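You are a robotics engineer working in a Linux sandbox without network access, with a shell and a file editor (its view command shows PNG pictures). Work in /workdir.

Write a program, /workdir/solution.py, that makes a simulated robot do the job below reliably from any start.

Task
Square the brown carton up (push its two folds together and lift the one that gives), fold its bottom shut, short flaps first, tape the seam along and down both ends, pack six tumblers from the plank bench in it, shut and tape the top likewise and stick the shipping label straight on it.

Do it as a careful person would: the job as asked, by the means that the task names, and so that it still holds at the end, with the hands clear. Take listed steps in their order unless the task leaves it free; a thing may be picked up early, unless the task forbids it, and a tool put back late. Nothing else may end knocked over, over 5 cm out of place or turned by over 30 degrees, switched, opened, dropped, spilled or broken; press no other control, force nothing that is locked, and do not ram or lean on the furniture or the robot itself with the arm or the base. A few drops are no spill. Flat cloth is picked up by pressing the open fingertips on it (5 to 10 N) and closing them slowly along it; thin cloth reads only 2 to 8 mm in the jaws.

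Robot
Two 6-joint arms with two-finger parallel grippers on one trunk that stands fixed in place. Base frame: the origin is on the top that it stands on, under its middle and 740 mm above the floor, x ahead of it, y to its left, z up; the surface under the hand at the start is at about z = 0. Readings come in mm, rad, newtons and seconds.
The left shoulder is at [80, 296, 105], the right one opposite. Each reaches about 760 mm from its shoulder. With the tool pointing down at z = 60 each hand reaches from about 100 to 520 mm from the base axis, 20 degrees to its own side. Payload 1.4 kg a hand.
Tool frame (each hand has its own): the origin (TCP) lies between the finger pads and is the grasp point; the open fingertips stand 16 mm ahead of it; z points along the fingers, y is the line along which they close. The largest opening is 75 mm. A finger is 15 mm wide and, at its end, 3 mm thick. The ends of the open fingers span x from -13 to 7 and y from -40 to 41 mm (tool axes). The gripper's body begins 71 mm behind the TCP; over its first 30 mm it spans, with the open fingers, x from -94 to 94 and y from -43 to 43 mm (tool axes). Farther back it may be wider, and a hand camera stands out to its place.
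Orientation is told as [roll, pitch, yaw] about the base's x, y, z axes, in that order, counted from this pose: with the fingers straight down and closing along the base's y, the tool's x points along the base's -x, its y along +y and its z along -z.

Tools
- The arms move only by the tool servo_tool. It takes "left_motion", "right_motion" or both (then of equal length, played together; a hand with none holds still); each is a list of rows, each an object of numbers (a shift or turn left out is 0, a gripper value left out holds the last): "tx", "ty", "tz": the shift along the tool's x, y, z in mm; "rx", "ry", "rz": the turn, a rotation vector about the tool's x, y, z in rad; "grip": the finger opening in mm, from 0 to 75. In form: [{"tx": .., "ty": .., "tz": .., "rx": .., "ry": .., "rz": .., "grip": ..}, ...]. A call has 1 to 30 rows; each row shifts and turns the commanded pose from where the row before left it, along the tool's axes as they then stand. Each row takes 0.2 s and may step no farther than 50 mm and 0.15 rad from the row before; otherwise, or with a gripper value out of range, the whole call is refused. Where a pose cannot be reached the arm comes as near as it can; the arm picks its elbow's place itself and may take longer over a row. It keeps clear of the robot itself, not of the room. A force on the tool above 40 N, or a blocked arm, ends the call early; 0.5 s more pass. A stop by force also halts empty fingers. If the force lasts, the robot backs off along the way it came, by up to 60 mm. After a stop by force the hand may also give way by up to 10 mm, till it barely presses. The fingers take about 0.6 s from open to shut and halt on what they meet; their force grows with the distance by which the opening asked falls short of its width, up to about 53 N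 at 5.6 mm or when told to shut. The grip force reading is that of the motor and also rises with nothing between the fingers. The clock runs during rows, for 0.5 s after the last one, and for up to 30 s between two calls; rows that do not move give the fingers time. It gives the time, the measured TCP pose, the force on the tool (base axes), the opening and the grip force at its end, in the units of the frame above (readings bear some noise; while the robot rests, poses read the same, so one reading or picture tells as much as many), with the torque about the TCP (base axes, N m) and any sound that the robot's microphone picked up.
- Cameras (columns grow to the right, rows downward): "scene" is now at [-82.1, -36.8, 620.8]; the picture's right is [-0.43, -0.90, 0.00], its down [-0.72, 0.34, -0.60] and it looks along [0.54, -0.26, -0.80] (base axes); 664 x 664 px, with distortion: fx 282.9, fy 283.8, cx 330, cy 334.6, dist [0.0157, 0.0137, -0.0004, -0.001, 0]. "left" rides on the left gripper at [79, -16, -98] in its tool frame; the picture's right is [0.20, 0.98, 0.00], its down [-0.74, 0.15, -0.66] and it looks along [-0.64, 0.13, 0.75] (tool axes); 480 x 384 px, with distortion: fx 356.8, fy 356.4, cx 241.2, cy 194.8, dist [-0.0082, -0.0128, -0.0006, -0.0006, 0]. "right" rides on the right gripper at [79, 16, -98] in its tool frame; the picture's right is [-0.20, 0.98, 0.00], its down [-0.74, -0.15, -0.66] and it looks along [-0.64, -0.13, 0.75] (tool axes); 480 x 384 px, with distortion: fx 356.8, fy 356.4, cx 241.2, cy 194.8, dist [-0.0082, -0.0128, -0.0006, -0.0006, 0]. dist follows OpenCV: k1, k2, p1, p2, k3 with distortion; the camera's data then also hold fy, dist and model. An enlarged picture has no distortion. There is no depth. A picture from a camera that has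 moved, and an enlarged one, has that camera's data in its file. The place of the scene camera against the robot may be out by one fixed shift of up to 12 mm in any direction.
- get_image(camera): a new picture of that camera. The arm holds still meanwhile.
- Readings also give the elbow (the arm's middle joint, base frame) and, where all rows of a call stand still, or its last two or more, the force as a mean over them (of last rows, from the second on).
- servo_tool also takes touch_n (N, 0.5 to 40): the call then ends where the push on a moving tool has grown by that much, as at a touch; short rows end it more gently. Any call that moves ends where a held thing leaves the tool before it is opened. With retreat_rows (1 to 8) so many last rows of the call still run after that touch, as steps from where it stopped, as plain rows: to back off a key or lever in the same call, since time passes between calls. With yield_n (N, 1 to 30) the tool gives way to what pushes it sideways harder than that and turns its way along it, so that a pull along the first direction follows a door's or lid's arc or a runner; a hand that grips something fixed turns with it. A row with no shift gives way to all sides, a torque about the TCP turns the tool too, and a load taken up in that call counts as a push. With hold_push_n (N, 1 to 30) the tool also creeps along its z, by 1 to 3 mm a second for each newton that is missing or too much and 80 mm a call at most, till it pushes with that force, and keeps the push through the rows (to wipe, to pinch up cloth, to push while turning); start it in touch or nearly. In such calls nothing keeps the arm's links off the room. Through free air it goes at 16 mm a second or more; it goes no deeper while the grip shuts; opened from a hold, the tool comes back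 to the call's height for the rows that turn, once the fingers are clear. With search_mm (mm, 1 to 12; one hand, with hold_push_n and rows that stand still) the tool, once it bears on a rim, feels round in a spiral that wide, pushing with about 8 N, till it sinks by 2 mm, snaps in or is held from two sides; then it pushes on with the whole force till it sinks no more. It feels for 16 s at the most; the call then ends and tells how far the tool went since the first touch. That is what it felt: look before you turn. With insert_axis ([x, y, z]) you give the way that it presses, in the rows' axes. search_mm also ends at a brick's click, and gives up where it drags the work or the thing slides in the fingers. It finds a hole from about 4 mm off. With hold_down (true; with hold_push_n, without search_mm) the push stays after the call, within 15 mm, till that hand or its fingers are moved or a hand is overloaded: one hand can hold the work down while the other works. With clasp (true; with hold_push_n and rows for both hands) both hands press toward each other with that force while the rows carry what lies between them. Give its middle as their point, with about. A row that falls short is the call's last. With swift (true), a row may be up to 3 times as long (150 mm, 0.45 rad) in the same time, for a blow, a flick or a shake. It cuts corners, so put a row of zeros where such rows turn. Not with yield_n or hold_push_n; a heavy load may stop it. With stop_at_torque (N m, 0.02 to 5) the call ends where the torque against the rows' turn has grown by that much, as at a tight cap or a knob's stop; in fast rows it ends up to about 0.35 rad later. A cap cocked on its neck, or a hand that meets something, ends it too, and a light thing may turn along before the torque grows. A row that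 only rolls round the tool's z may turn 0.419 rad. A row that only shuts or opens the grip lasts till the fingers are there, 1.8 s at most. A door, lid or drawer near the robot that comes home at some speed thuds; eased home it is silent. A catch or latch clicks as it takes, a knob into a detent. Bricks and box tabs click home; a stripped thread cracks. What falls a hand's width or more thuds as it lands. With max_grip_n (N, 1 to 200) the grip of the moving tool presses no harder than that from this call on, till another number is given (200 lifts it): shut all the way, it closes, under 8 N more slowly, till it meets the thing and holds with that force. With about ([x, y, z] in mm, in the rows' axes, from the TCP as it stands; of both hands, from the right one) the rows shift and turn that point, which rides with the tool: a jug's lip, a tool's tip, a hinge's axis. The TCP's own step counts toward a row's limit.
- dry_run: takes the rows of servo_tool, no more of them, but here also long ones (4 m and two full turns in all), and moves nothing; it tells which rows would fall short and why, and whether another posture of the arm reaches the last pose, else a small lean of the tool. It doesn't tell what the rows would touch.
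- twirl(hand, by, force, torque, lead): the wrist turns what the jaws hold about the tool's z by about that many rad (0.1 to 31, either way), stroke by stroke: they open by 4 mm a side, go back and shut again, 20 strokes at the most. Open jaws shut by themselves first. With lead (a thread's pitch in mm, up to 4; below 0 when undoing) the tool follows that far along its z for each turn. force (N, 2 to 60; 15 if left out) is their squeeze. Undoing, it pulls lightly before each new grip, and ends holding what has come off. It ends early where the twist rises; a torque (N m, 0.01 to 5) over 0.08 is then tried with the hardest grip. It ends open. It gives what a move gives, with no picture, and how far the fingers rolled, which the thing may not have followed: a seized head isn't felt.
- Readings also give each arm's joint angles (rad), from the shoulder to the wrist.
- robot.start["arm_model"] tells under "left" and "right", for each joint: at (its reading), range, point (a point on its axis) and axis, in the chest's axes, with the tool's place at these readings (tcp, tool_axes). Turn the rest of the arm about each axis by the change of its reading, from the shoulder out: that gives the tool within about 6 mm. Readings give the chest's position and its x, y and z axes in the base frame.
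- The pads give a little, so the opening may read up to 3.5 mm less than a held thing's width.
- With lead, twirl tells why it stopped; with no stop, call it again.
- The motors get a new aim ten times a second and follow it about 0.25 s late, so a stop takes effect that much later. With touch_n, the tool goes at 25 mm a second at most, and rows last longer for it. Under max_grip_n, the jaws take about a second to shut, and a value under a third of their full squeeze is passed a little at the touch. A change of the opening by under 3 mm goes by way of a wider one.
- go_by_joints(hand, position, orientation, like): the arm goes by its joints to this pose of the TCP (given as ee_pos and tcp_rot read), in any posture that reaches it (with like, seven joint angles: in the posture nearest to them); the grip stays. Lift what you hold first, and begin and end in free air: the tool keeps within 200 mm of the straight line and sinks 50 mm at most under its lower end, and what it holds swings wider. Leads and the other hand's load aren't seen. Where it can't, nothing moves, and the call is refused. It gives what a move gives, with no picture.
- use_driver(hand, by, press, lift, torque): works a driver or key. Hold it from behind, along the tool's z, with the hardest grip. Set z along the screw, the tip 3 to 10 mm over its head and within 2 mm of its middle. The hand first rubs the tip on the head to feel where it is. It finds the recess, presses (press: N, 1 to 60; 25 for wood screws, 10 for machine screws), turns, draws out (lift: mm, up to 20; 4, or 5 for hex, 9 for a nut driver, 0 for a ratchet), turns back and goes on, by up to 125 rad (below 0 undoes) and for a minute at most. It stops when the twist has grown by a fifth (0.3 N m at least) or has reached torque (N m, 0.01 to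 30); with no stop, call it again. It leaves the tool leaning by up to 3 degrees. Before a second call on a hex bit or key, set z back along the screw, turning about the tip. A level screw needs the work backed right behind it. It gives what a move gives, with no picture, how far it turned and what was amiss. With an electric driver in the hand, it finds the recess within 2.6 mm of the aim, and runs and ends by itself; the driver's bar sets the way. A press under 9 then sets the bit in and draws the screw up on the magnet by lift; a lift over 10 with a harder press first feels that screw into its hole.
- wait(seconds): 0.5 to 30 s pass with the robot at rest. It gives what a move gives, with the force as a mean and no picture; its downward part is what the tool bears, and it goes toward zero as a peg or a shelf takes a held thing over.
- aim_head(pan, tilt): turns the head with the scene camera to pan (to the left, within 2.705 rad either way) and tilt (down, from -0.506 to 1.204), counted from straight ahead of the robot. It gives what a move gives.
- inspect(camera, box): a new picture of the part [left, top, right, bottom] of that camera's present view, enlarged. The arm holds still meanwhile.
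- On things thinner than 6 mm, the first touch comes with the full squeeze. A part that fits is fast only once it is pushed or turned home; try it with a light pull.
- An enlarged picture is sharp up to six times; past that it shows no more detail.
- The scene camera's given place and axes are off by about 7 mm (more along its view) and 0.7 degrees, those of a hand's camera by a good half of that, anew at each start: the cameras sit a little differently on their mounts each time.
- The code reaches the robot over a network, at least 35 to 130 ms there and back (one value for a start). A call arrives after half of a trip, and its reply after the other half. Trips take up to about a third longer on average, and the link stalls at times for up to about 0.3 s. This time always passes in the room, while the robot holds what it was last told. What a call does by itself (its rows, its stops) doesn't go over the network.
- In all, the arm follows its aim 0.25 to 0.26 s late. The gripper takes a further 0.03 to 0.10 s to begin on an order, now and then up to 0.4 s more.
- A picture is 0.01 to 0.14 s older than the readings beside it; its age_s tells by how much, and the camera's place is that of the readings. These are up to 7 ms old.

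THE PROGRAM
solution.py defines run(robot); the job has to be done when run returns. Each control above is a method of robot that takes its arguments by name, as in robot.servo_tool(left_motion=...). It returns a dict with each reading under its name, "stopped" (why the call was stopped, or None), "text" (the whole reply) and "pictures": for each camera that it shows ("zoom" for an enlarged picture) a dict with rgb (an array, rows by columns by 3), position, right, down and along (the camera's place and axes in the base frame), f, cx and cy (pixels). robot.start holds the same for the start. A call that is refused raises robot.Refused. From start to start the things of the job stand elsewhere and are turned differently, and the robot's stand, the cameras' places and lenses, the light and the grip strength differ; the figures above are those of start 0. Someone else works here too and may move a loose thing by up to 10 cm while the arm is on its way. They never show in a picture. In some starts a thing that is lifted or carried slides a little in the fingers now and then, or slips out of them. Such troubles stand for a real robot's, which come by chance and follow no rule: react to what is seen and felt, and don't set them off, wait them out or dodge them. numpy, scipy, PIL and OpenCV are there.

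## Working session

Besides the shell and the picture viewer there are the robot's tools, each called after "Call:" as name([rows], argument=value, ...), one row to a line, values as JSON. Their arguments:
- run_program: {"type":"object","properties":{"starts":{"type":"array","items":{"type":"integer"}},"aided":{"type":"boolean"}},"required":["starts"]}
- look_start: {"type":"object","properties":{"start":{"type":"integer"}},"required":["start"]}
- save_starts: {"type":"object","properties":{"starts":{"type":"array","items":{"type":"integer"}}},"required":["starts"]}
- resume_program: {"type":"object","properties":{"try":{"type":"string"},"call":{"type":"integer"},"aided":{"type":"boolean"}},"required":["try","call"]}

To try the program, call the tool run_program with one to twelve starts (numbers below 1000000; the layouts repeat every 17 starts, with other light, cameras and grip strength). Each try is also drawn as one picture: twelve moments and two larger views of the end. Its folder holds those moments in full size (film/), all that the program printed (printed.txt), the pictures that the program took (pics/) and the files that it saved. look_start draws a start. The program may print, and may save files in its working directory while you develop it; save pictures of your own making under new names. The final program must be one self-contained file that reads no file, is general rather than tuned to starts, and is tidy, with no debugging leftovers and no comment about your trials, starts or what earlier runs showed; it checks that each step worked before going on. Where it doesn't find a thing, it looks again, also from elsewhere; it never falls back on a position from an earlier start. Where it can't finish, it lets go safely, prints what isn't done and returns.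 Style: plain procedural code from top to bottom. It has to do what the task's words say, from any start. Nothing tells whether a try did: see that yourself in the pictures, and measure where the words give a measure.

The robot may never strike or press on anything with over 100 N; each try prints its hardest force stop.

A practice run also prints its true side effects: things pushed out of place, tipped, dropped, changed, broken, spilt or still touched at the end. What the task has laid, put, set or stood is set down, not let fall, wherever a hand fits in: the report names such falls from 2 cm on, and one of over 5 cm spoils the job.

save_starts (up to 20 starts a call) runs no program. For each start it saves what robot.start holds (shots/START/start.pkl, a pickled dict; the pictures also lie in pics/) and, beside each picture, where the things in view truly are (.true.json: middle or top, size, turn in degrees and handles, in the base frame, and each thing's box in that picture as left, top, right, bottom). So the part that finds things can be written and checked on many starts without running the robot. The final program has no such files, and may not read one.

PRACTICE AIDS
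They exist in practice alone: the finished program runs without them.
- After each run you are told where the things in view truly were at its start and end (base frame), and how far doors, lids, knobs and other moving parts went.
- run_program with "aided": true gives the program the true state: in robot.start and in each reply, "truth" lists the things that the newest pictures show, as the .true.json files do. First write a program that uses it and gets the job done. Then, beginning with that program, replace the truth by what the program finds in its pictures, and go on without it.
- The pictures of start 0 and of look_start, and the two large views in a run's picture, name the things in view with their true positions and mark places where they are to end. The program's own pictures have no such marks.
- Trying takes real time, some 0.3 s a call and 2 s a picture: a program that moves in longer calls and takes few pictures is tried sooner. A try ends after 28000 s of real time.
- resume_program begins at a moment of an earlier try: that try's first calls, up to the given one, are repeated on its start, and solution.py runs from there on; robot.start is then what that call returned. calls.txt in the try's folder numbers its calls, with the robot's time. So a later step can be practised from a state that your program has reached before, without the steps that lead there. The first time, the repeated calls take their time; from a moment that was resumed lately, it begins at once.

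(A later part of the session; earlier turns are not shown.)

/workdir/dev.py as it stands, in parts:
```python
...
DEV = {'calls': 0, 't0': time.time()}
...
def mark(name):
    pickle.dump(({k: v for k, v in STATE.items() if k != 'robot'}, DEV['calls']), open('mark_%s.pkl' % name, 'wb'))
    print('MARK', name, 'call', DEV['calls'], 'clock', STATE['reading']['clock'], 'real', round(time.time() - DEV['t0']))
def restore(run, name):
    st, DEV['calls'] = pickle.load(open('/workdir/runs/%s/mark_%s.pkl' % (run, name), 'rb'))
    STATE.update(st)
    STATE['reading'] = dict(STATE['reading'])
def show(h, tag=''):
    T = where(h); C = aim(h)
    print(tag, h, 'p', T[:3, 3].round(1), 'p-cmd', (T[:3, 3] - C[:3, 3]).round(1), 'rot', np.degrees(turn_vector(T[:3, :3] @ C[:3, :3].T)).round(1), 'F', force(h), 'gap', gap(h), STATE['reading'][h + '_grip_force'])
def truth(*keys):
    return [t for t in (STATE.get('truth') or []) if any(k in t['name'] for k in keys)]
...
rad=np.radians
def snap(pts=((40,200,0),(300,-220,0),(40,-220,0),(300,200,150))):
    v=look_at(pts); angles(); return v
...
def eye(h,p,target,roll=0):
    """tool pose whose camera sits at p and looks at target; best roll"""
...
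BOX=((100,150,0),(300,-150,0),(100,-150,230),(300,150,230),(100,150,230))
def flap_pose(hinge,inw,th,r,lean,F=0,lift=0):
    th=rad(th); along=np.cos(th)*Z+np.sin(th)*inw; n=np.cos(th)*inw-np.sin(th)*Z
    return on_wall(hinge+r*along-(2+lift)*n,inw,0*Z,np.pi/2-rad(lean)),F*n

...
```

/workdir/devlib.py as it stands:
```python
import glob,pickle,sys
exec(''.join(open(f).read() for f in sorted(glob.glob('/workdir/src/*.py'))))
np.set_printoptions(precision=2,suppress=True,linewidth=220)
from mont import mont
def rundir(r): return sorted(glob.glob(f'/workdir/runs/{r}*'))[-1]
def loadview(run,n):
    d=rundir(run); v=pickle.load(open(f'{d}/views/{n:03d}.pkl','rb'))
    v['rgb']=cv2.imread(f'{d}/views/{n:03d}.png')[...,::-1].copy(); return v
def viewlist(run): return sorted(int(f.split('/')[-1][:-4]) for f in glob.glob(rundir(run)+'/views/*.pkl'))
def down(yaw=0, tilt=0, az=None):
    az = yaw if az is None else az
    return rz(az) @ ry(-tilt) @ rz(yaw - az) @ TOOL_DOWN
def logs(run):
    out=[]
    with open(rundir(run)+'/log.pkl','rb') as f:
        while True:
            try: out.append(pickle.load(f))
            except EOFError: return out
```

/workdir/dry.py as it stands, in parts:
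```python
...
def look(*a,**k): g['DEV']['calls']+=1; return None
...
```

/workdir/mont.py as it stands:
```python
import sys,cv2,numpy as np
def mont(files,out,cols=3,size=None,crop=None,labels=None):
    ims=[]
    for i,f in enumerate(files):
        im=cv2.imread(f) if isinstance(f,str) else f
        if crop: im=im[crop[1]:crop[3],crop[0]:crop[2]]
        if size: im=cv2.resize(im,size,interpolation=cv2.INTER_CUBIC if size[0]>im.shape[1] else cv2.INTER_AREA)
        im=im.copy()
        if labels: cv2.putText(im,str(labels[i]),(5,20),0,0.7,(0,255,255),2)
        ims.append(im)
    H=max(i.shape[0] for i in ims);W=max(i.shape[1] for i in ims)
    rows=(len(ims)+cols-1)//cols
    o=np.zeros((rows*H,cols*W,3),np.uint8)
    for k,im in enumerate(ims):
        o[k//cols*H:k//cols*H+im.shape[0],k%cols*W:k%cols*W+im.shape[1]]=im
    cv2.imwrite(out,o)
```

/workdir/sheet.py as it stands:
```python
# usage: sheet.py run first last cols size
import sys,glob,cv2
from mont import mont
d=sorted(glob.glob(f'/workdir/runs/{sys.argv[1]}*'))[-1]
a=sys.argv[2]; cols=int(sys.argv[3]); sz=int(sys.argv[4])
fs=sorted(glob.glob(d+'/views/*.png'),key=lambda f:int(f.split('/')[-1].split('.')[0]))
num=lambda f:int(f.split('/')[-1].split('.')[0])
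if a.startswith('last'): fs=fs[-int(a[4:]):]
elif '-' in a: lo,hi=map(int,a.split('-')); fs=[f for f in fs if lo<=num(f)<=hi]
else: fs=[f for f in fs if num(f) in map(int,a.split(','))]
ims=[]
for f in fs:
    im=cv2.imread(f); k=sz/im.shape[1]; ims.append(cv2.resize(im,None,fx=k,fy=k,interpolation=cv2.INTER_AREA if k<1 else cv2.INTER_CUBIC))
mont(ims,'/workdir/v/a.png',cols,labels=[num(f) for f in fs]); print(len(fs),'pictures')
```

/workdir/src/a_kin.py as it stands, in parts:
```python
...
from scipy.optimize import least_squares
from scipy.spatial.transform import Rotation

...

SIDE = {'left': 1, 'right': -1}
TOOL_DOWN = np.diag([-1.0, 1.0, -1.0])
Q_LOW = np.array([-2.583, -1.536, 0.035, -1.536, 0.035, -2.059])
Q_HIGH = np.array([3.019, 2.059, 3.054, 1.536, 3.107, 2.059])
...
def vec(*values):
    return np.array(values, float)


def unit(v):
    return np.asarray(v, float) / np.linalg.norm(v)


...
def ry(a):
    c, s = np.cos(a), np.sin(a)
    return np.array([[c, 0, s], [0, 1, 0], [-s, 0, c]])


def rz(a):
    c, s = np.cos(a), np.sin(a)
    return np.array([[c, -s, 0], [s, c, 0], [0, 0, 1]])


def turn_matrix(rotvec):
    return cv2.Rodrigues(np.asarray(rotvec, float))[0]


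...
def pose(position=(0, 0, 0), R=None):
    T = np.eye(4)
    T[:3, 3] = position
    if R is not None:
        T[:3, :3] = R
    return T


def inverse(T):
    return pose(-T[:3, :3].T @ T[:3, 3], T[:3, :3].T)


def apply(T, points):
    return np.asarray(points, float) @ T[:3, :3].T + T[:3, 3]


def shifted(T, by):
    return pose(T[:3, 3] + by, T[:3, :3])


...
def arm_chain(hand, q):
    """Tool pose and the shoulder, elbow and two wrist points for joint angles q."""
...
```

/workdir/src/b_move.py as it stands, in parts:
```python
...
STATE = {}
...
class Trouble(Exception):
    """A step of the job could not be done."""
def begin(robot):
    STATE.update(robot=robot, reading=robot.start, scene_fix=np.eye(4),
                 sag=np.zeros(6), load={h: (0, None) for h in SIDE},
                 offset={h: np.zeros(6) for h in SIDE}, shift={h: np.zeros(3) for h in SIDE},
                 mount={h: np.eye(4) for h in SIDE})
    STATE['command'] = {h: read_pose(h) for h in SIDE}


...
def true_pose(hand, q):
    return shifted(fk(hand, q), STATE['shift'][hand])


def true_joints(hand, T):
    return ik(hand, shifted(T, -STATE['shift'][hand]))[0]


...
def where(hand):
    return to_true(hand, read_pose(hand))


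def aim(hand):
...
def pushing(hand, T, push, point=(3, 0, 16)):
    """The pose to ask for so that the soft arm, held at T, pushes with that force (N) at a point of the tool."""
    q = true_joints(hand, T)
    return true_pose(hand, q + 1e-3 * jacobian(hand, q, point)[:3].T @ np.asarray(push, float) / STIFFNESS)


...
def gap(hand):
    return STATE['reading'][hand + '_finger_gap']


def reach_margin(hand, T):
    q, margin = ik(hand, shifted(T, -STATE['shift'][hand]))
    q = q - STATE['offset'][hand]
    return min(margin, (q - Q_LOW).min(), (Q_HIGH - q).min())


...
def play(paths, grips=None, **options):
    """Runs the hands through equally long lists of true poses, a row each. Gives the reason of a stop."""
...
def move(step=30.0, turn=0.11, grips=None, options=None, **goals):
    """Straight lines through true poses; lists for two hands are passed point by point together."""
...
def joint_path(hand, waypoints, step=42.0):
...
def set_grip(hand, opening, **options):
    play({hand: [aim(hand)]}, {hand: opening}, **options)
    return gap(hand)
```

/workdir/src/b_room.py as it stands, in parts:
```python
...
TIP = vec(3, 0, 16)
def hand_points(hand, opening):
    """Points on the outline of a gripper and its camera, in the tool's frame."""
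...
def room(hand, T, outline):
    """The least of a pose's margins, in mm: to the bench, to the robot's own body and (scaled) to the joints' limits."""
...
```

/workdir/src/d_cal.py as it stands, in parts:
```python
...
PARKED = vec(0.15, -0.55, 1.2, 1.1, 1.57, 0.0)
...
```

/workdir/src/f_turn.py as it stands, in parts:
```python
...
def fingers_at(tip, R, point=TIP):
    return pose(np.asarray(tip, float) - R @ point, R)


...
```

View /workdir/v/a.png

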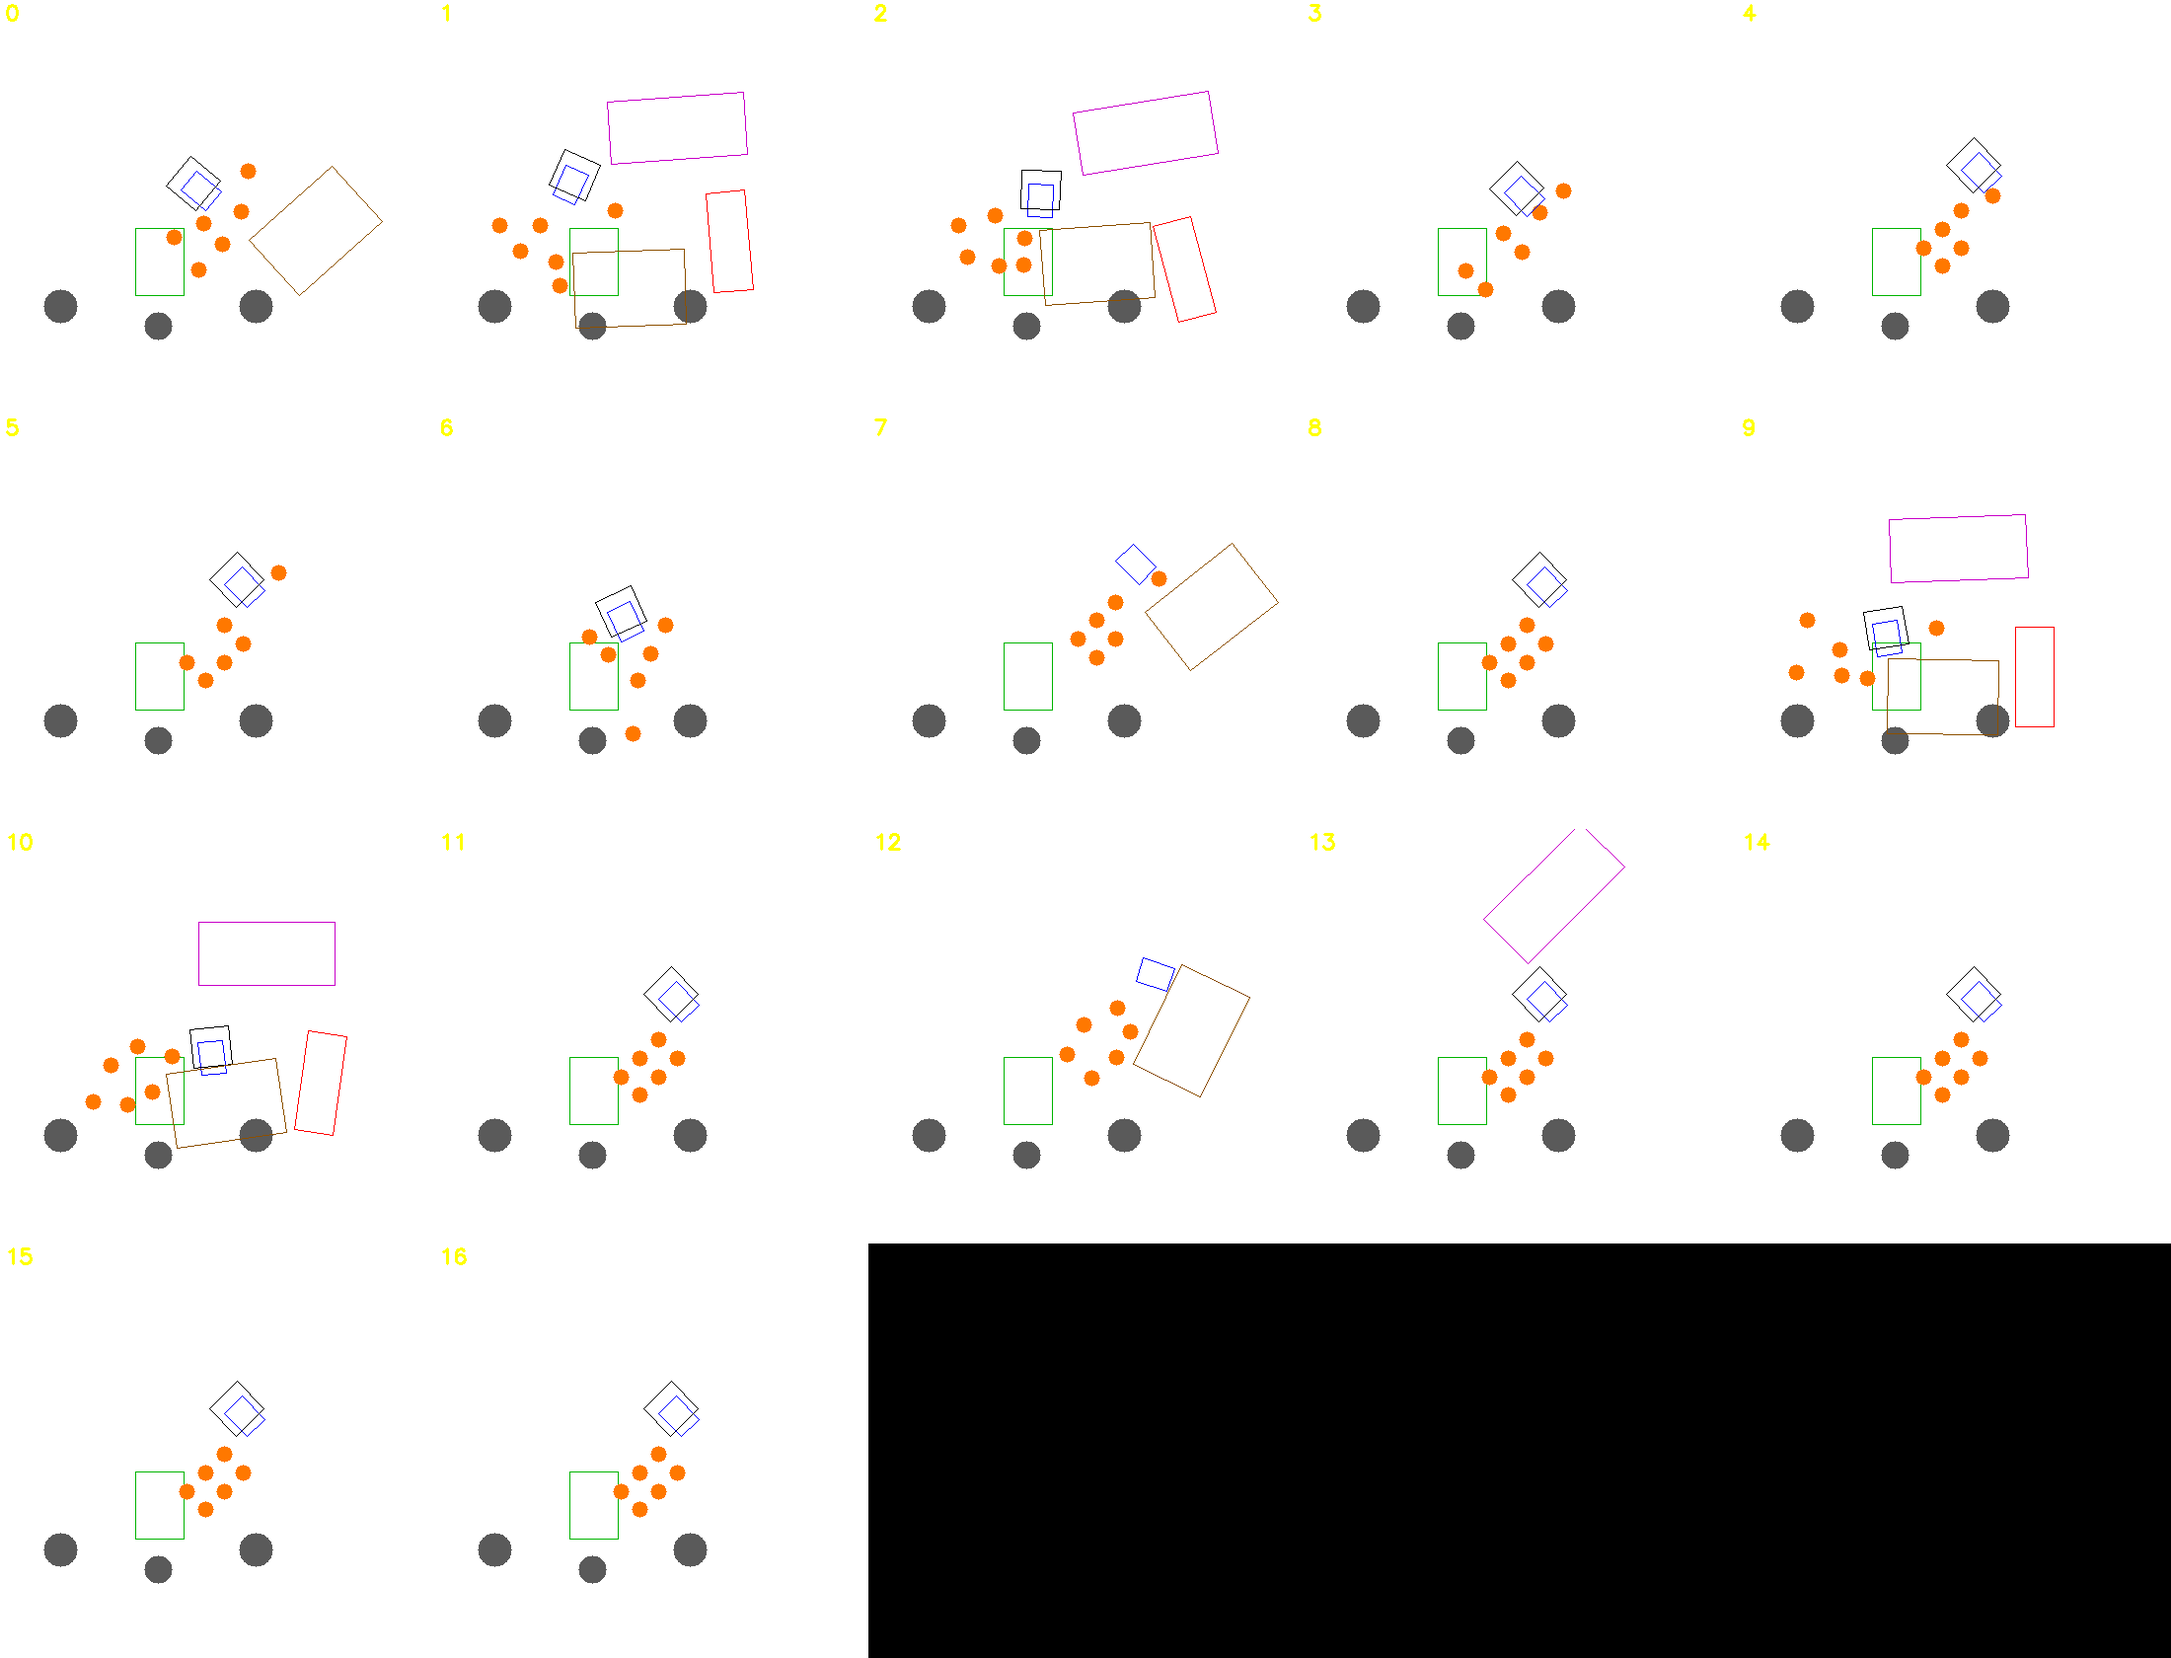

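```bash
cd /workdir
cat >> src/b_room.py <<'E'


def solid(centre, yaw, size):
    """An upright box that the arms keep clear of."""
    return inverse(pose(centre, rz(yaw))), np.asarray(size, float) / 2


def solid_distance(points, box):
    over = np.abs(apply(box[0], points)) - box[1]
    return np.linalg.norm(np.maximum(over, 0), axis=-1) + np.minimum(over.max(-1), 0)


def body_points(hand, T, outline):
    """Points of a hand, its load and its arm, with the thickness around each."""
    joints = arm_chain(hand, true_joints(hand, T))[1] + STATE['shift'][hand]
    arm = np.vstack([np.linspace(a, b, 6) for a, b in zip(joints, joints[1:])])
    points = apply(T, np.vstack([outline, STATE['held'][hand]]))
    return np.vstack([points, arm]), np.r_[np.zeros(len(points)), np.full(len(arm), 36)]


def clearance(hand, T, outline, ignore=(), other=None):
    """Like room, and also to the things on the bench and to the points of the other arm."""
    margin = room(hand, T, outline)
    if margin < -10:
        return margin
    points, thick = body_points(hand, T, outline)
    for name, box in STATE['solids'].items():
        if name not in ignore:
            margin = min(margin, (solid_distance(points, box) - thick).min())
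    if other is not None:
        margin = min(margin, (cdist(points, other[0]) - thick[:, None] - other[1]).min() - 10)
    return margin


def plan_way(hand, goal, opening, other):
    """The shortest of some ways by the joints, from direct to well raised, that keeps clear of everything."""
    outline = hand_points(hand, opening)
    first, last = true_joints(hand, aim(hand)), true_joints(hand, goal)
    lift = vec(0, 1, 1, 1, 1, 0)
    ways = [[first, last]]
    for up, over in sorted(itertools.product((0, 0.3, 0.6, 1), repeat=2), key=sum)[1:]:
        ways.append([first] + [q + share * lift * (PARKED - q) for q, share in ((first, up), (last, over)) if share] + [last])
    enough = min(25, *(clearance(hand, T, outline, other=other) - 3 for T in (aim(hand), goal)))
    best = (-np.inf, None)
    for way in ways:
        path = joint_path(hand, way)
        margin = min(min(clearance(hand, T, outline, other=other), body_points(hand, T, outline)[0][:, 2].min()) for T in path)
        best = max(best, (margin, path), key=lambda option: option[0])
        if margin >= enough:
            break
    if best[0] < enough: print('   tight way', hand, round(best[0]), round(enough))  # DEV
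    if best[0] < min(enough, 0) - 10:
        raise Trouble('no free way for the %s arm' % hand)
    return best[1]


def travel(grips=None, **goals):
    """Takes one hand or both through free air to poses that may lie far off."""
    paths = {}
    for hand, goal in goals.items():
        if reach_margin(hand, goal) < 0:
            raise Trouble('the %s hand cannot reach its goal' % hand)
        rest = OTHER[hand]
        other = None if rest in goals else body_points(rest, aim(rest), hand_points(rest, gap(rest)))
        paths[hand] = plan_way(hand, goal, (grips or {}).get(hand, gap(hand)), other)
    count = max(map(len, paths.values()))
    if play({h: p + p[-1:] * (count - len(p)) for h, p in paths.items()}, grips):
        raise Trouble('an arm met something on its way')


def park(*hands):
    travel(**{h: true_pose(h, PARKED) for h in hands})
E
python3 - <<'E'
import re
p='/workdir/src/a_kin.py'; s=open(p).read()
s=s.replace("from scipy.spatial.transform","from scipy.spatial.distance import cdist\nfrom scipy.spatial.transform").replace("SIDE = {'left': 1, 'right': -1}\n","SIDE = {'left': 1, 'right': -1}\nOTHER = {'left': 'right', 'right': 'left'}\n")
open(p,'w').write(s)
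p='/workdir/src/b_move.py'; s=open(p).read()
s=s.replace("mount={h: np.eye(4) for h in SIDE})","mount={h: np.eye(4) for h in SIDE}, solids={}, held={h: np.zeros((0, 3)) for h in SIDE})")
open(p,'w').write(s)
E
cat > src/g_tumbler.py <<'E'


# ---------------------------------------------------------------- tumblers

GLASS_RADIUS, GLASS_HEIGHT, GLASS_GRIP = 24.5, 58.0, 49.0


def leaning(azimuth, tilt):
    """Fingers that point down and, by tilt, toward the azimuth; their closing line stays level."""
    return rz(azimuth) @ ry(-tilt) @ TOOL_DOWN


def note_tumbler(name, spot):
    STATE['solids'][name] = solid((*spot[:2], GLASS_HEIGHT / 2), 0, (46, 46, GLASS_HEIGHT))


def tumbler_grasp(hand, spot, tilt, ignore):
    """The roomiest pose with that tilt for holding a tumbler at a spot on the bench, and its margin."""
    outline = hand_points(hand, 68)
    outward = np.arctan2(spot[1] - 300 * SIDE[hand], spot[0] - 60)
    best = (-np.inf, None)
    for turn in np.radians([0, 20, -20, 40, -40, 60, -60, 80, -80, 100, -100]):
        grasp = pose((*spot[:2], GLASS_GRIP), leaning(outward + turn, tilt))
        margin = min(20, *(clearance(hand, shifted(grasp, up * Z), outline, ignore) for up in (0, 65)))
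        if margin > best[0] + 1:
            best = (margin, grasp)
    return best


def take_tumbler(hand, name, grasp):
    """Grips a tumbler and lifts it. Tells whether the hand holds it."""
    travel({hand: 68}, **{hand: shifted(grasp, 65 * Z)})
    move(step=15, **{hand: grasp})
    set_grip(hand, 0, max_grip_n=15)
    STATE['solids'].pop(name, None)
    held = where(hand)
    ring = [(*(held[:2, 3] + GLASS_RADIUS * vec(np.cos(a), np.sin(a))), z) for a in np.arange(6) * np.pi / 3 for z in (0, 58)]
    STATE['held'][hand] = apply(inverse(held), ring)
    STATE['grip_height'] = held[2, 3]
    move(step=20, **{hand: shifted(grasp, 65 * Z)})
    return gap(hand) > 35


def put_tumbler(hand, name, place):
    place = shifted(place, (STATE['grip_height'] - place[2, 3]) * Z)
    travel(**{hand: shifted(place, 65 * Z)})
    move(step=15, **{hand: [shifted(place, 8 * Z), shifted(place, -2 * Z)]})
    set_grip(hand, 68)
    STATE['held'][hand] = np.zeros((0, 3))
    move(step=20, **{hand: shifted(place, 65 * Z)})
    note_tumbler(name, place[:3, 3])


def well_path(hand, carton, x, y, heights):
    """Poses above one another in the open carton, tilted only as far as the wrist needs at each height."""
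    path = []
    for z in heights:
        poses = (carton @ pose((x, y, z), leaning(-SIDE[hand] * np.pi / 2, tilt)) for tilt in np.arange(0, 0.9, 0.04))
        path.append(next(T for T in poses if reach_margin(hand, T) > 0.05))
    return path


def pack_tumbler(hand, carton, end):
    """Sets the held tumbler down in the hand's own row, and pushes it into the corner at that end (0: the middle)."""
    y, floor = 39 * SIDE[hand], 11 if end else 7
    seat = floor + STATE['grip_height']
    path = well_path(hand, carton, 38 * end, y, (245, 215, 185, 155, 120, seat + 10, seat - 2))
    travel(**{hand: path[0]})
    move(step=15, **{hand: path[1:]})
    show(hand); snap(BOX)  # DEV
    set_grip(hand, 58)
    STATE['held'][hand] = np.zeros((0, 3))
    move(step=15, **{hand: path[4]})
    if end:
        shove = well_path(hand, carton, 0, y, (120, 56)) + well_path(hand, carton, 46 * end, y, (56,))
        set_grip(hand, 0, max_grip_n=200)
        move(step=15, **{hand: shove[:2]})
        move(step=6, **{hand: shove[2]})
        show(hand)  # DEV
        path = well_path(hand, carton, 25 * end, y, (245, 215, 185, 155, 120, 70))
    move(step=20, **{hand: path[::-1][-6 if end else -4:]})
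E
cat > e.py <<'E'
def experiment():
    restore('036_start2','end')
    spots=[(378,433),(301,434),(217,434),(379,356),(300,357),(381,277)]
    for k,s in enumerate(spots): note_tumbler(k,s)
    STATE['solids']['feeder']=solid((405,-45,38),rad(-92),(120,142,76))
    STATE['solids']['carton']=solid((195,-6,84),rad(-1),(208,148,168))
    carton=pose((195,-6,0),rz(rad(-1)))
    for k,end in ((5,1),(4,-1),(3,0)):
        m,g=tumbler_grasp('left',spots[k],0,[k]); print('grasp',m)
        print(take_tumbler('left',k,g))
        pack_tumbler('left',carton,end); park('left'); snap(BOX); print([t['centre'] for t in truth('tumbler')])
    mark('three')
E
./b
```

```text
grasp 20
False
   call 260 left room 6 (row 4/14)
   call 267 left room 5 (row 11/13)
[[301.0, 434.0, 29.0], [217.0, 434.0, 29.0], [379.0, 356.0, 29.0], [300.0, 357.0, 29.0], [381.0, 277.0, 29.0]]
grasp 15.840496868139624
False
   call 275 left room 5 (row 6/14)
   call 282 left room 5 (row 7/13)
[[301.0, 434.0, 29.0], [217.0, 434.0, 29.0], [379.0, 356.0, 29.0], [300.0, 357.0, 29.0], [381.0, 277.0, 29.0]]
grasp 20
False
   call 289 left room 6 (row 14/14)
   call 290 left room 6 (row 1/14)
   call 294 left room 6 (row 8/8)
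[[301.0, 434.0, 29.0], [217.0, 434.0, 29.0], [379.0, 356.0, 29.0], [300.0, 357.0, 29.0], [381.0, 277.0, 29.0]]
MARK three call 296 clock 560.3999999999997 real 2
MARK end call 296 clock 560.3999999999997 real 2
```

Call:
resume_program(try="036_start2", call=254, aided=true)

```text
start 2: the program ran to its end; ended at 564 s after 42 calls; force stops 0; side effects: none; picture: runs/037_start2/film.png
truly, at the start (base frame, mm): tumbler middle [269.0, 6.0, 29.0], turned -106.0 degrees; brown carton inside top [144.0, -153.0, 74.0], turned -86.0 degrees; tumbler middle [337.0, 95.0, 29.0], turned -98.0 degrees; tumbler middle [184.0, 84.0, 29.0], turned -82.0 degrees; tumbler middle [309.0, 208.0, 29.0], turned -109.0 degrees; tumbler middle [212.0, 179.0, 29.0], turned -66.0 degrees; tumbler middle [186.0, 9.0, 29.0], turned -96.0 degrees; shipping label middle [384.0, -43.0, 75.0], turned -92.0 degrees; brown carton back top flap middle [275.0, -283.0, 11.0], turned to 0.0 degrees (shut 90.0, open 0.0); carton leaflet middle [591.0, -367.0, 133.0], turned -81.0 degrees; brown carton back wall middle [194.0, -289.0, 11.0], turned to 178.0 degrees (shut 90.0, open 0.0); brown carton front top flap middle [264.0, -143.0, 2.0], turned to 0.0 degrees (shut 90.0, open 0.0); brown carton left top flap middle [258.0, -114.0, 8.0], turned to 0.0 degrees (shut 90.0, open 0.0); label feeder middle [417.0, -45.0, 38.0], turned -92.0 degrees; red tape gun middle [173.0, -487.0, 29.0], turned 15.0 degrees; brown carton left wall middle [181.0, -120.0, 8.0], turned to 2.0 degrees (shut 90.0, open 0.0)
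truly, at the end (base frame, mm): brown carton middle [196.0, 68.0, 47.0], turned -1.0 degrees; tumbler middle [378.0, 433.0, 29.0], turned -65.0 degrees; brown carton inside top [195.0, -5.0, 11.0], turned -1.0 degrees; tumbler middle [301.0, 434.0, 29.0], turned 2.0 degrees; tumbler middle [217.0, 434.0, 29.0], turned -21.0 degrees; tumbler middle [194.0, 34.0, 33.0], turned -54.0 degrees; tumbler middle [123.0, 39.0, 37.0], turned 128.0 degrees; tumbler middle [271.0, 31.0, 38.0], turned -84.0 degrees; shipping label middle [384.0, -43.0, 75.0], turned -92.0 degrees; brown carton front top flap middle [196.0, 71.0, 129.0], turned to 0.6 degrees (shut 90.0, open 0.0); brown carton back top flap middle [194.0, -72.0, 134.0], turned to 1.4 degrees (shut 90.0, open 0.0); brown carton right top flap middle [297.0, -3.0, 128.0], turned to -0.2 degrees (shut 90.0, open 0.0)
truly, parts that move: brown carton back top flap turns from 90 (shut) to 0 (open) degrees: 0 at the start, 0 to 1.4 on the way, 1.4 at the end; brown carton back wall turns from 90 (shut) to 0 (open) degrees: 178 at the start, 90.2 to 178 on the way, 90.2 at the end; brown carton front top flap turns from 90 (shut) to 0 (open) degrees: 0 at the start, 0 to 2 on the way, 0.6 at the end; brown carton left top flap turns from 90 (shut) to 0 (open) degrees: 0 at the start, 0 to 1.3 on the way, 1.3 at the end; brown carton left wall turns from 90 (shut) to 0 (open) degrees: 2 at the start, 2 to 89.8 on the way, 89.8 at the end; brown carton front bottom flap turns from 90 (shut) to 0 (open) degrees: 87.9 at the start, 87.8 to 87.9 on the way, 87.8 at the end; brown carton right bottom flap turns from 90 (shut) to 0 (open) degrees: 89.7 at the start, 89.6 to 89.7 on the way, 89.7 at the end; brown carton back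 bottom flap turns from 90 (shut) to 0 (open) degrees: 90 at the start, 89.7 to 90 on the way, 89.7 at the end
grasp 20
True
 left p [230.6  35.   56.2] p-cmd [-3.1  2.6  2.4] rot [0.7 1.2 0.1] F [ 2.1 -3.4  5.1] gap 47.3 14.9
   C=([196,68,47.0],-1,88) Fb=87.8 Ft=1.5 I=([195,-5,11.0],-1,None) K=90.2 Kb=89.8 Lb=89.7 R=89.8 Rb=89.6 Rt=-0.2
 left p [236.6  36.6  50.9] p-cmd [-5.   4.4 -5.1] rot [1.4 1.3 0.4] F [-1.6  0.1  0.9] gap 0.3 43.6
   C=([196,68,47.0],-1,88) Ft=1.3 I=([195,-5,11.0],-1,None) Kt=1.4 Rt=-0.2
[[301.0, 434.0, 29.0], [217.0, 434.0, 29.0], [379.0, 356.0, 29.0], [300.0, 357.0, 29.0], [271.0, 31.0, 38.0]]
grasp 15.840496868139624
True
 left p [155.   37.4  58.7] p-cmd [-2.7  3.7  1.9] rot [ 1.4  1.1 -0. ] F [0.8 3.1 6. ] gap 47.3 15.4
   C=([196,68,47.0],-1,88) Fb=87.8 Ft=1.3 K=90.2 Kb=89.7 Kt=1.4 L=89.8 Lb=89.6 Lt=1.3 Rb=89.7
 left p [151.6  36.1  52.5] p-cmd [ 1.9  2.3 -3.5] rot [ 1.4  0.6 -0.2] F [ 2.8 -6.4  1.4] gap 0.0 44.1
   C=([196,68,47.0],-1,88) Ft=1.0 I=([195,-5,11.0],-1,None) Kt=1.4 Rt=-0.2
[[301.0, 434.0, 29.0], [217.0, 434.0, 29.0], [379.0, 356.0, 29.0], [123.0, 39.0, 37.0], [271.0, 31.0, 38.0]]
grasp 20
True
 left p [192.4  35.8  52.9] p-cmd [-3.3  2.8  2.4] rot [0.6 1.4 0.4] F [-0.6 -0.6  4.1] gap 45.1 16.1
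   C=([196,68,47.0],-1,88) Fb=87.8 Ft=1.0 K=90.2 Kb=89.7 L=89.8 Lb=89.6 Lt=1.3 R=89.8 Rb=89.7
   C=([196,68,47.0],-1,88) Ft=0.6 I=([195,-5,11.0],-1,None) Kt=1.4 Rt=-0.2
[[301.0, 434.0, 29.0], [217.0, 434.0, 29.0], [194.0, 34.0, 33.0], [123.0, 39.0, 37.0], [271.0, 31.0, 38.0]]
MARK three call 296 clock 564.3 real 161
MARK end call 296 clock 564.3 real 161
```

```bash
cd /workdir; python3 sheet.py 037 last6 3 420
```

```text
6 pictures
```

View /workdir/v/a.png

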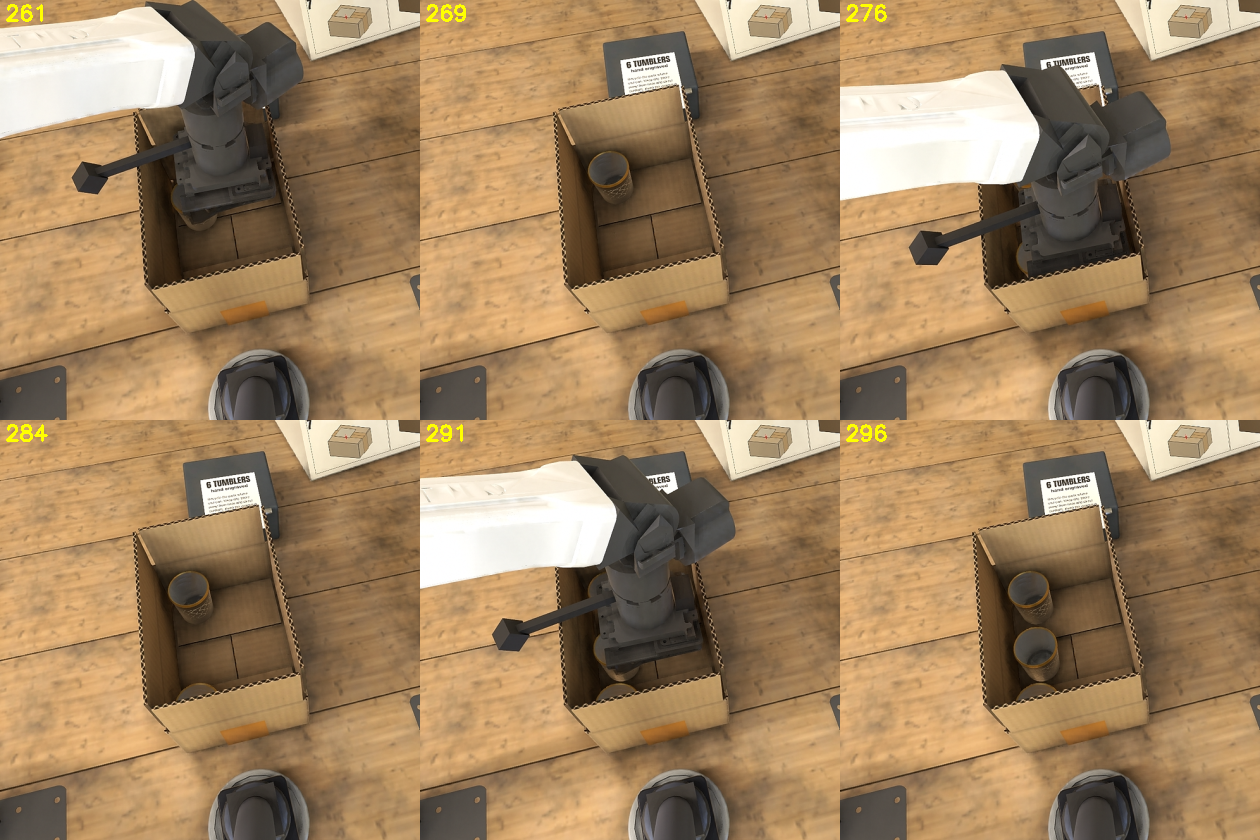

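```bash
cd /workdir; sed -n '/^def experiment/,$p' runs/030_start2/solution.py; sed -n '/^def experiment/,$p' runs/028_start2/solution.py; sed -n '/^def experiment/,$p' runs/020_start2/solution.py; sed -n '/^def experiment/,$p' runs/018_start2/solution.py;  sed -n '/^def experiment/,$p' runs/027_start2/solution.py; sed -n '/^def experiment/,$p' runs/009_start2/solution.py
```

```text
def experiment():
    restore('028_start2','end')
    move(**{h:shifted(aim(h),vec(0,SIDE[h]*40,50)) for h in SIDE}); swing(left=PARKED,right=PARKED)
    turn_by_flap(pose((195,-8,0),rz(rad(-89))),pose((200,-68,0)),234); snap(BOX)
    mark('turned')
    c=vec(200,-68,162); inw={h:-SIDE[h]*Y for h in SIDE}
    def P(h,th,F=4,lift=0):
        T,f=flap_pose(c-72*inw[h],inw[h],th,50,57,F,lift); return pushing(h,fingers_at(apply(T,TIP),rz(0.45*SIDE[h])@T[:3,:3]),f)
    print([round(room(h,P(h,t,0),hand_points(h,30))) for h in SIDE for t in (0,45,90)])
    goto({h:0 for h in SIDE},**{h:shifted(P(h,0,0,20),50*Z) for h in SIDE})
    def go(*a):
        move(step=10,**{h:[P(h,*p) for p in a] for h in SIDE}); snap(BOX)
    arc=lambda a,b,F:[(t,F) for t in np.linspace(a,b,int(abs(b-a)/15)+2)]
    go((0,0,15),(0,0,5),(15,1.5),(30,3),*arc(45,90,4),(90,7)); show('left'); show('right')
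    go(*arc(75,15,0),(0,0,15))
    mark('creased')
    goto(**{h:shifted(P(h,0,0,20),50*Z) for h in SIDE}); swing(left=PARKED,right=PARKED)
    take_gun()
    d=-X; H=164; c=vec(200,-68,0)
    K=lambda s,z,e,F=(0,0,0): gun_push(gun_on(c+s*d+z*Z,d,Z,e),F)
    q=true_joints('right',K(-150,H+10,90)); q1=q.copy(); q1[0]=-0.7
    swing(right=q1); swing(right=q); gshow(); snap(BOX)
    mark('ready')
def experiment():
    restore('027_start2','end')
    c=vec(196,-7,158); inw={h:-SIDE[h]*Y for h in SIDE}
    def P(h,th,F=4,lift=0):
        T,f=flap_pose(c-102*inw[h],inw[h],th,55,np.interp(th,[0,90],[52,30]),F,lift); return pushing(h,T,f)
    print([round(room(h,P(h,t,0),hand_points(h,20))) for h in SIDE for t in (0,45,90,135)])
    goto({h:20 for h in SIDE},**{h:P(h,0,0,30) for h in SIDE})
    def go(*a):
        move(step=10,**{h:[P(h,*p) for p in a] for h in SIDE}); snap(BOX)
    arc=lambda a,b,F:[(t,F) for t in np.linspace(a,b,int(abs(b-a)/15)+2)]
    go((0,0,5),(15,1.5),(30,3),*arc(45,90,4)); show('left'); show('right')
    go(*arc(75,15,0))
    go((40,1),*arc(60,115,4)); show('left')
    go(*arc(100,40,0))
    go((60,1),*arc(80,135,4),(140,7)); show('left'); show('right')
    go(*arc(125,60,0))
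def experiment():
    restore('009_start2','dragged')
    RL=wedge(rad(-78),0.8,-1); RR=wedge(rad(90),0.35,1); F=(3,-25,16)
    x=192
    goto({'left':0,'right':50},left=tipped((x,156,60),RL),right=at((x,-198,60),RR,F))
    move(left=tipped((x,156,20),RL),right=at((x,-198,20),RR,F),step=15)
    zl=feel('left',-35*Z)[2]; zr=feel('right',-35*Z,y=-25)[2]
    move(left=pushing('left',tipped((x,156,zl),RL),(0,0,-5)),right=at((x,-198,zr+2),RR,F),step=3)
    arc=lambda a,fy,fz,dz=0: pushing('right',at(vec(x,-48-140*np.cos(rad(a)),140*np.sin(rad(a))+dz),RR,F),(0,fy,fz),F)
    def go(*ap,step=8):
        move(right=[arc(*p) for p in ap],step=step); snap(); show('right')
    go((0,3,0,zr+2),(0,14,1,zr+2),(5,18,2))
    go((10,18,2,-2),(15,15,1,-4))
    go((20,12,1,-5),(30,10,0,-6),(45,8,0,-8))
    go((60,7,-1,-10),(75,6,-2,-10),(90,6,-4,-10),(100,4,-8,-10))
    move(left=shifted(aim('left'),vec(0,40,30))); move(left=shifted(aim('left'),vec(30,0,60))); swing(left=PARKED); snap()
    go((110,3,-8,-10),(120,2,-8,-10),(135,3,-12,-10))
    go((120,0,-4,-10),(105,0,-2,-10),(90,0,0,-5),(85,-2,2,20))
    swing(right=PARKED); snap()
def experiment():
    restore('009_start2','dragged')
    RL=wedge(rad(-78),0.8,-1); RR=wedge(rad(90),0.35,1); F=(3,-25,16)
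    x=192
    print(clear('right',at((x,-198,0),RR,F),50))
    goto({'left':0,'right':50},left=tipped((x,156,60),RL),right=at((x,-198,60),RR,F))
    move(left=tipped((x,156,20),RL),right=at((x,-198,20),RR,F),step=15)
    zl=feel('left',-35*Z)[2]; zr=feel('right',-35*Z,y=-25)[2]
    move(left=tipped((x,156,zl-3),RL),right=at((x,-198,zr+2),RR,F),step=3)
    arc=lambda a,dy,dz: at(vec(x,-50-140*np.cos(rad(a))+dy,140*np.sin(rad(a))+dz),RR,F)
    def go(*ap):
        move(right=[arc(*p) for p in ap],step=8); snap(); show('right')
    go((0,25,zr+3),(5,27,0),(10,26,-2),(20,22,-6),(30,18,-8))
    go((45,14,-10),(60,13,-10),(75,13,-12),(90,12,-16),(100,8,-22))
    mark('at100')
    go((105,5,-34))
    move(left=shifted(aim('left'),vec(30,20,60))); swing(left=PARKED); snap()
    go((115,0,-34),(125,-3,-32))
    go((135,-6,-30),(145,-10,-28))
    go((130,-15,-10),(115,-20,5),(100,-20,15),(85,-25,20),(70,-25,30))
def experiment():
    restore('020_start2','end')
    carry(vec(180,40),rad(80),vec(190,-5),rad(90),104,74); snap()
    mark('carried')
    roll_over(vec(190,-5),vec(200,-5),Y,104,rect(116,74),np.pi/2)
    swing(left=PARKED,right=PARKED); snap(((100,150,0),(300,-150,0),(100,-150,230),(300,150,230),(100,150,230)))
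    print(truth('carton'))
def experiment():
    restore('008_start2','cal2')
    for a,b in zip([(309,208),(212,179),(337,95),(184,84),(269,6),(186,9)],[(380,440),(300,440),(220,440),(380,360),(300,360),(380,280)]):
        relocate('left',a,b)
    swing(left=PARKED)
    look('scene'); print([t['centre'] for t in truth('tumbler')])
    mark('cleared')
    goto(right=pose([190,-190,100],down(0.07)))
    move(right=pose([190,-190,10],down(0.07)),step=15); show('right')
    move(right=pose([170,20,10],down(0.0)),step=15); show('right')
    move(right=pose([170,20,100],down(0.0)))
    swing(right=PARKED)
    look('scene'); angles()
    look_at([[50,200,0],[300,-250,0],[50,-250,0],[300,200,0]]); angles()
    mark('dragged')
```

```bash
cd /workdir; sed -i 's/y, floor = 39 \* SIDE\[hand\], 11 if end else 7/y, floor = 39 * SIDE[hand], 9 if end else 5/' src/g_tumbler.py
cat > e.py <<'E'
def experiment():
    restore('037_start2','three')
    spots=[(378,433),(301,434),(217,434)]
    carton=pose((195,-5,0),rz(rad(-1)))
    for k,end in ((2,1),(1,-1),(0,0)):
        m,g=tumbler_grasp('left',spots[k],0,[k]); take_tumbler('left',k,g)
        m2,g=tumbler_grasp('left',(215,160),0,[k]); put_tumbler('left',k,g); park('left')
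        look('scene'); print([t['centre'] for t in truth('tumbler')])
        m3,g=tumbler_grasp('right',(215,160),0,[k]); print('grasp',m,m2,m3)
        print(take_tumbler('right',k,g))
        pack_tumbler('right',carton,end); park('right')
    snap(BOX); print([t['centre'] for t in truth('tumbler')])
    mark('packed')
    def P(h,end,th,F=0,lift=0):
        th=rad(th); inw=-end*X; along=np.cos(th)*Z+np.sin(th)*inw; n=np.cos(th)*inw-np.sin(th)*Z
        p=vec(102*end,30*SIDE[h],90)+55*along-(3+lift)*n
        return pushing(h,well_path(h,carton,p[0],p[1]+3*SIDE[h],[p[2]+16])[0],F*carton[:3,:3]@n)
    for h,end in (('left',1),('right',-1)):
        travel({h:0},**{h:well_path(h,carton,122*end,33*SIDE[h],[215])[0]})
        move(step=10,**{h:[P(h,end,*a) for a in ((0,0,17),(0,0,5),(15,1.5),(30,3),(45,4),(60,4),(75,4),(90,4),(105,4),(107,7))]}); show(h); snap(BOX)
        move(step=15,**{h:[P(h,end,*a) for a in ((90,),(75,),(60,),(45,),(35,))]+well_path(h,carton,80*end,33*SIDE[h],[215])})
        park(h); snap(BOX)
    mark('short')
    c=vec(195,-5,94); inw={h:-SIDE[h]*Y for h in SIDE}
    def P(h,th,F=4,lift=0):
        T,f=flap_pose(c-72*inw[h],inw[h],th,50,50,F,lift); return pushing(h,fingers_at(apply(T,TIP),rz(0.45*SIDE[h])@T[:3,:3]),f)
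    travel({h:0 for h in SIDE},**{h:shifted(P(h,0,0,20),50*Z) for h in SIDE})
    def go(*a):
        move(step=10,**{h:[P(h,*p) for p in a] for h in SIDE}); snap(BOX)
    go((0,0,15),(0,0,5),(15,1.5),(30,4)); show('left')
    go((45,4),(60,4),(75,4),(90,4),(90,7)); show('left'); show('right')
E
./b
```

```text
[[301.0, 434.0, 29.0], [217.0, 434.0, 29.0], [194.0, 34.0, 33.0], [123.0, 39.0, 37.0], [271.0, 31.0, 38.0]]
grasp 20 20 -29.824182356604958
Traceback (most recent call last):
  File "solution.py", line 815, in run
    experiment()
    ~~~~~~~~~~^^
  File "solution.py", line 920, in experiment
    print(take_tumbler('right',k,g))
          ~~~~~~~~~~~~^^^^^^^^^^^^^
  File "solution.py", line 718, in take_tumbler
    travel({hand: 68}, **{hand: shifted(grasp, 65 * Z)})
    ~~~~~~^^^^^^^^^^^^^^^^^^^^^^^^^^^^^^^^^^^^^^^^^^^^^^
  File "solution.py", line 404, in travel
    raise Trouble('the %s hand cannot reach its goal' % hand)
Trouble: the right hand cannot reach its goal

MARK end call 306 clock 582.4 real 1
```

```bash
cd /workdir; cat > t.py <<'E'
from devlib import *
STATE.update(sag=np.zeros(6), load={h:(0,None) for h in SIDE}, offset={h:np.zeros(6) for h in SIDE}, shift={h:np.zeros(3) for h in SIDE})
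for tilt in (0,0.15,0.3,0.5,0.7):
  for z in (49,114):
    print(tilt,z,[ (lambda a:(a[0],a[-1]) if a else None)([r for r in range(80,760,10) if reach_margin('left',pose((60+r,300,z),leaning(np.radians(t),tilt)))>0.08]) for t in (0,40,80,100)])
E
python3 t.py
```

```text
0 49 [(80, 440), (80, 450), (80, 470), (80, 490)]
0 114 [(80, 370), (90, 380), (110, 400), (130, 420)]
0.15 49 [(80, 490), (80, 490), (80, 480), (80, 480)]
0.15 114 [(80, 440), (80, 430), (110, 420), (140, 400)]
0.3 49 [(80, 520), (80, 520), (80, 490), (80, 460)]
0.3 114 [(80, 490), (80, 480), (120, 430), (160, 380)]
0.5 49 [(80, 570), (80, 550), (80, 500), (210, 430)]
0.5 114 [(80, 550), (90, 520), (150, 440), (230, 300)]
0.7 49 [(100, 630), (90, 590), (150, 500), None]
0.7 114 [(80, 600), (120, 570), (190, 440), None]
```

```bash
cd /workdir; python3 - <<'E'
p='/workdir/src/b_room.py'; s=open(p).read()
s=s.replace('''def solid(centre''','''def raised(hand, T, height):
    """The pose that much higher, leaning away from the arm's base as little as the wrist allows."""
    across = unit(np.cross(T[:3, 3] - [60, 300 * SIDE[hand], 0], Z))
    poses = [pose(T[:3, 3] + height * Z, turn_matrix(tilt * across) @ T[:3, :3]) for tilt in np.arange(0, 0.8, 0.04)]
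    return next((U for U in poses if reach_margin(hand, U) > 0.08), poses[0])


def solid(centre''',1)
open(p,'w').write(s)
p='/workdir/src/g_tumbler.py'; s=open(p).read()
s=s.replace("clearance(hand, shifted(grasp, up * Z), outline, ignore) for up in (0, 65)","clearance(hand, T, outline, ignore) for T in (grasp, raised(hand, grasp, 65))")
s=s.replace("shifted(grasp, 65 * Z)","raised(hand, grasp, 65)").replace("shifted(place, 65 * Z)","raised(hand, place, 65)")
open(p,'w').write(s)
E
sed -i 's/(215,160)/(190,140)/g' e.py; ./b
```

```text
[[301.0, 434.0, 29.0], [217.0, 434.0, 29.0], [194.0, 34.0, 33.0], [123.0, 39.0, 37.0], [271.0, 31.0, 38.0]]
grasp 20 15.530442683628593 10.775547697475263
False
   call 311 right room 7 (row 16/16)
   call 312 right room 6 (row 4/14)
   call 319 right room 5 (row 11/13)
[[301.0, 434.0, 29.0], [217.0, 434.0, 29.0], [194.0, 34.0, 33.0], [123.0, 39.0, 37.0], [271.0, 31.0, 38.0]]
grasp 18.744602290502957 15.530442683628593 10.775547697475263
False
   call 336 right room 5 (row 3/15)
   call 343 right room 5 (row 9/13)
[[301.0, 434.0, 29.0], [217.0, 434.0, 29.0], [194.0, 34.0, 33.0], [123.0, 39.0, 37.0], [271.0, 31.0, 38.0]]
grasp 19.4419140010027 15.530442683628593 10.775547697475263
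False
   call 359 right room 6 (row 16/16)
   call 360 right room 6 (row 6/14)
   call 364 right room 6 (row 2/8)
[[301.0, 434.0, 29.0], [217.0, 434.0, 29.0], [194.0, 34.0, 33.0], [123.0, 39.0, 37.0], [271.0, 31.0, 38.0]]
MARK packed call 366 clock 712.9999999999998 real 5
   call 368 left room 4 (row 14/25)
   call 370 left room 5 (row 6/11)
   call 371 left room 7 (row 1/14)
   call 373 right room -1 (row 14/14)
   call 374 right room -1 (row 3/24)
   call 376 right room 6 (row 11/11)
MARK short call 378 clock 743.9999999999998 real 6
MARK end call 383 clock 752.4999999999998 real 6
```

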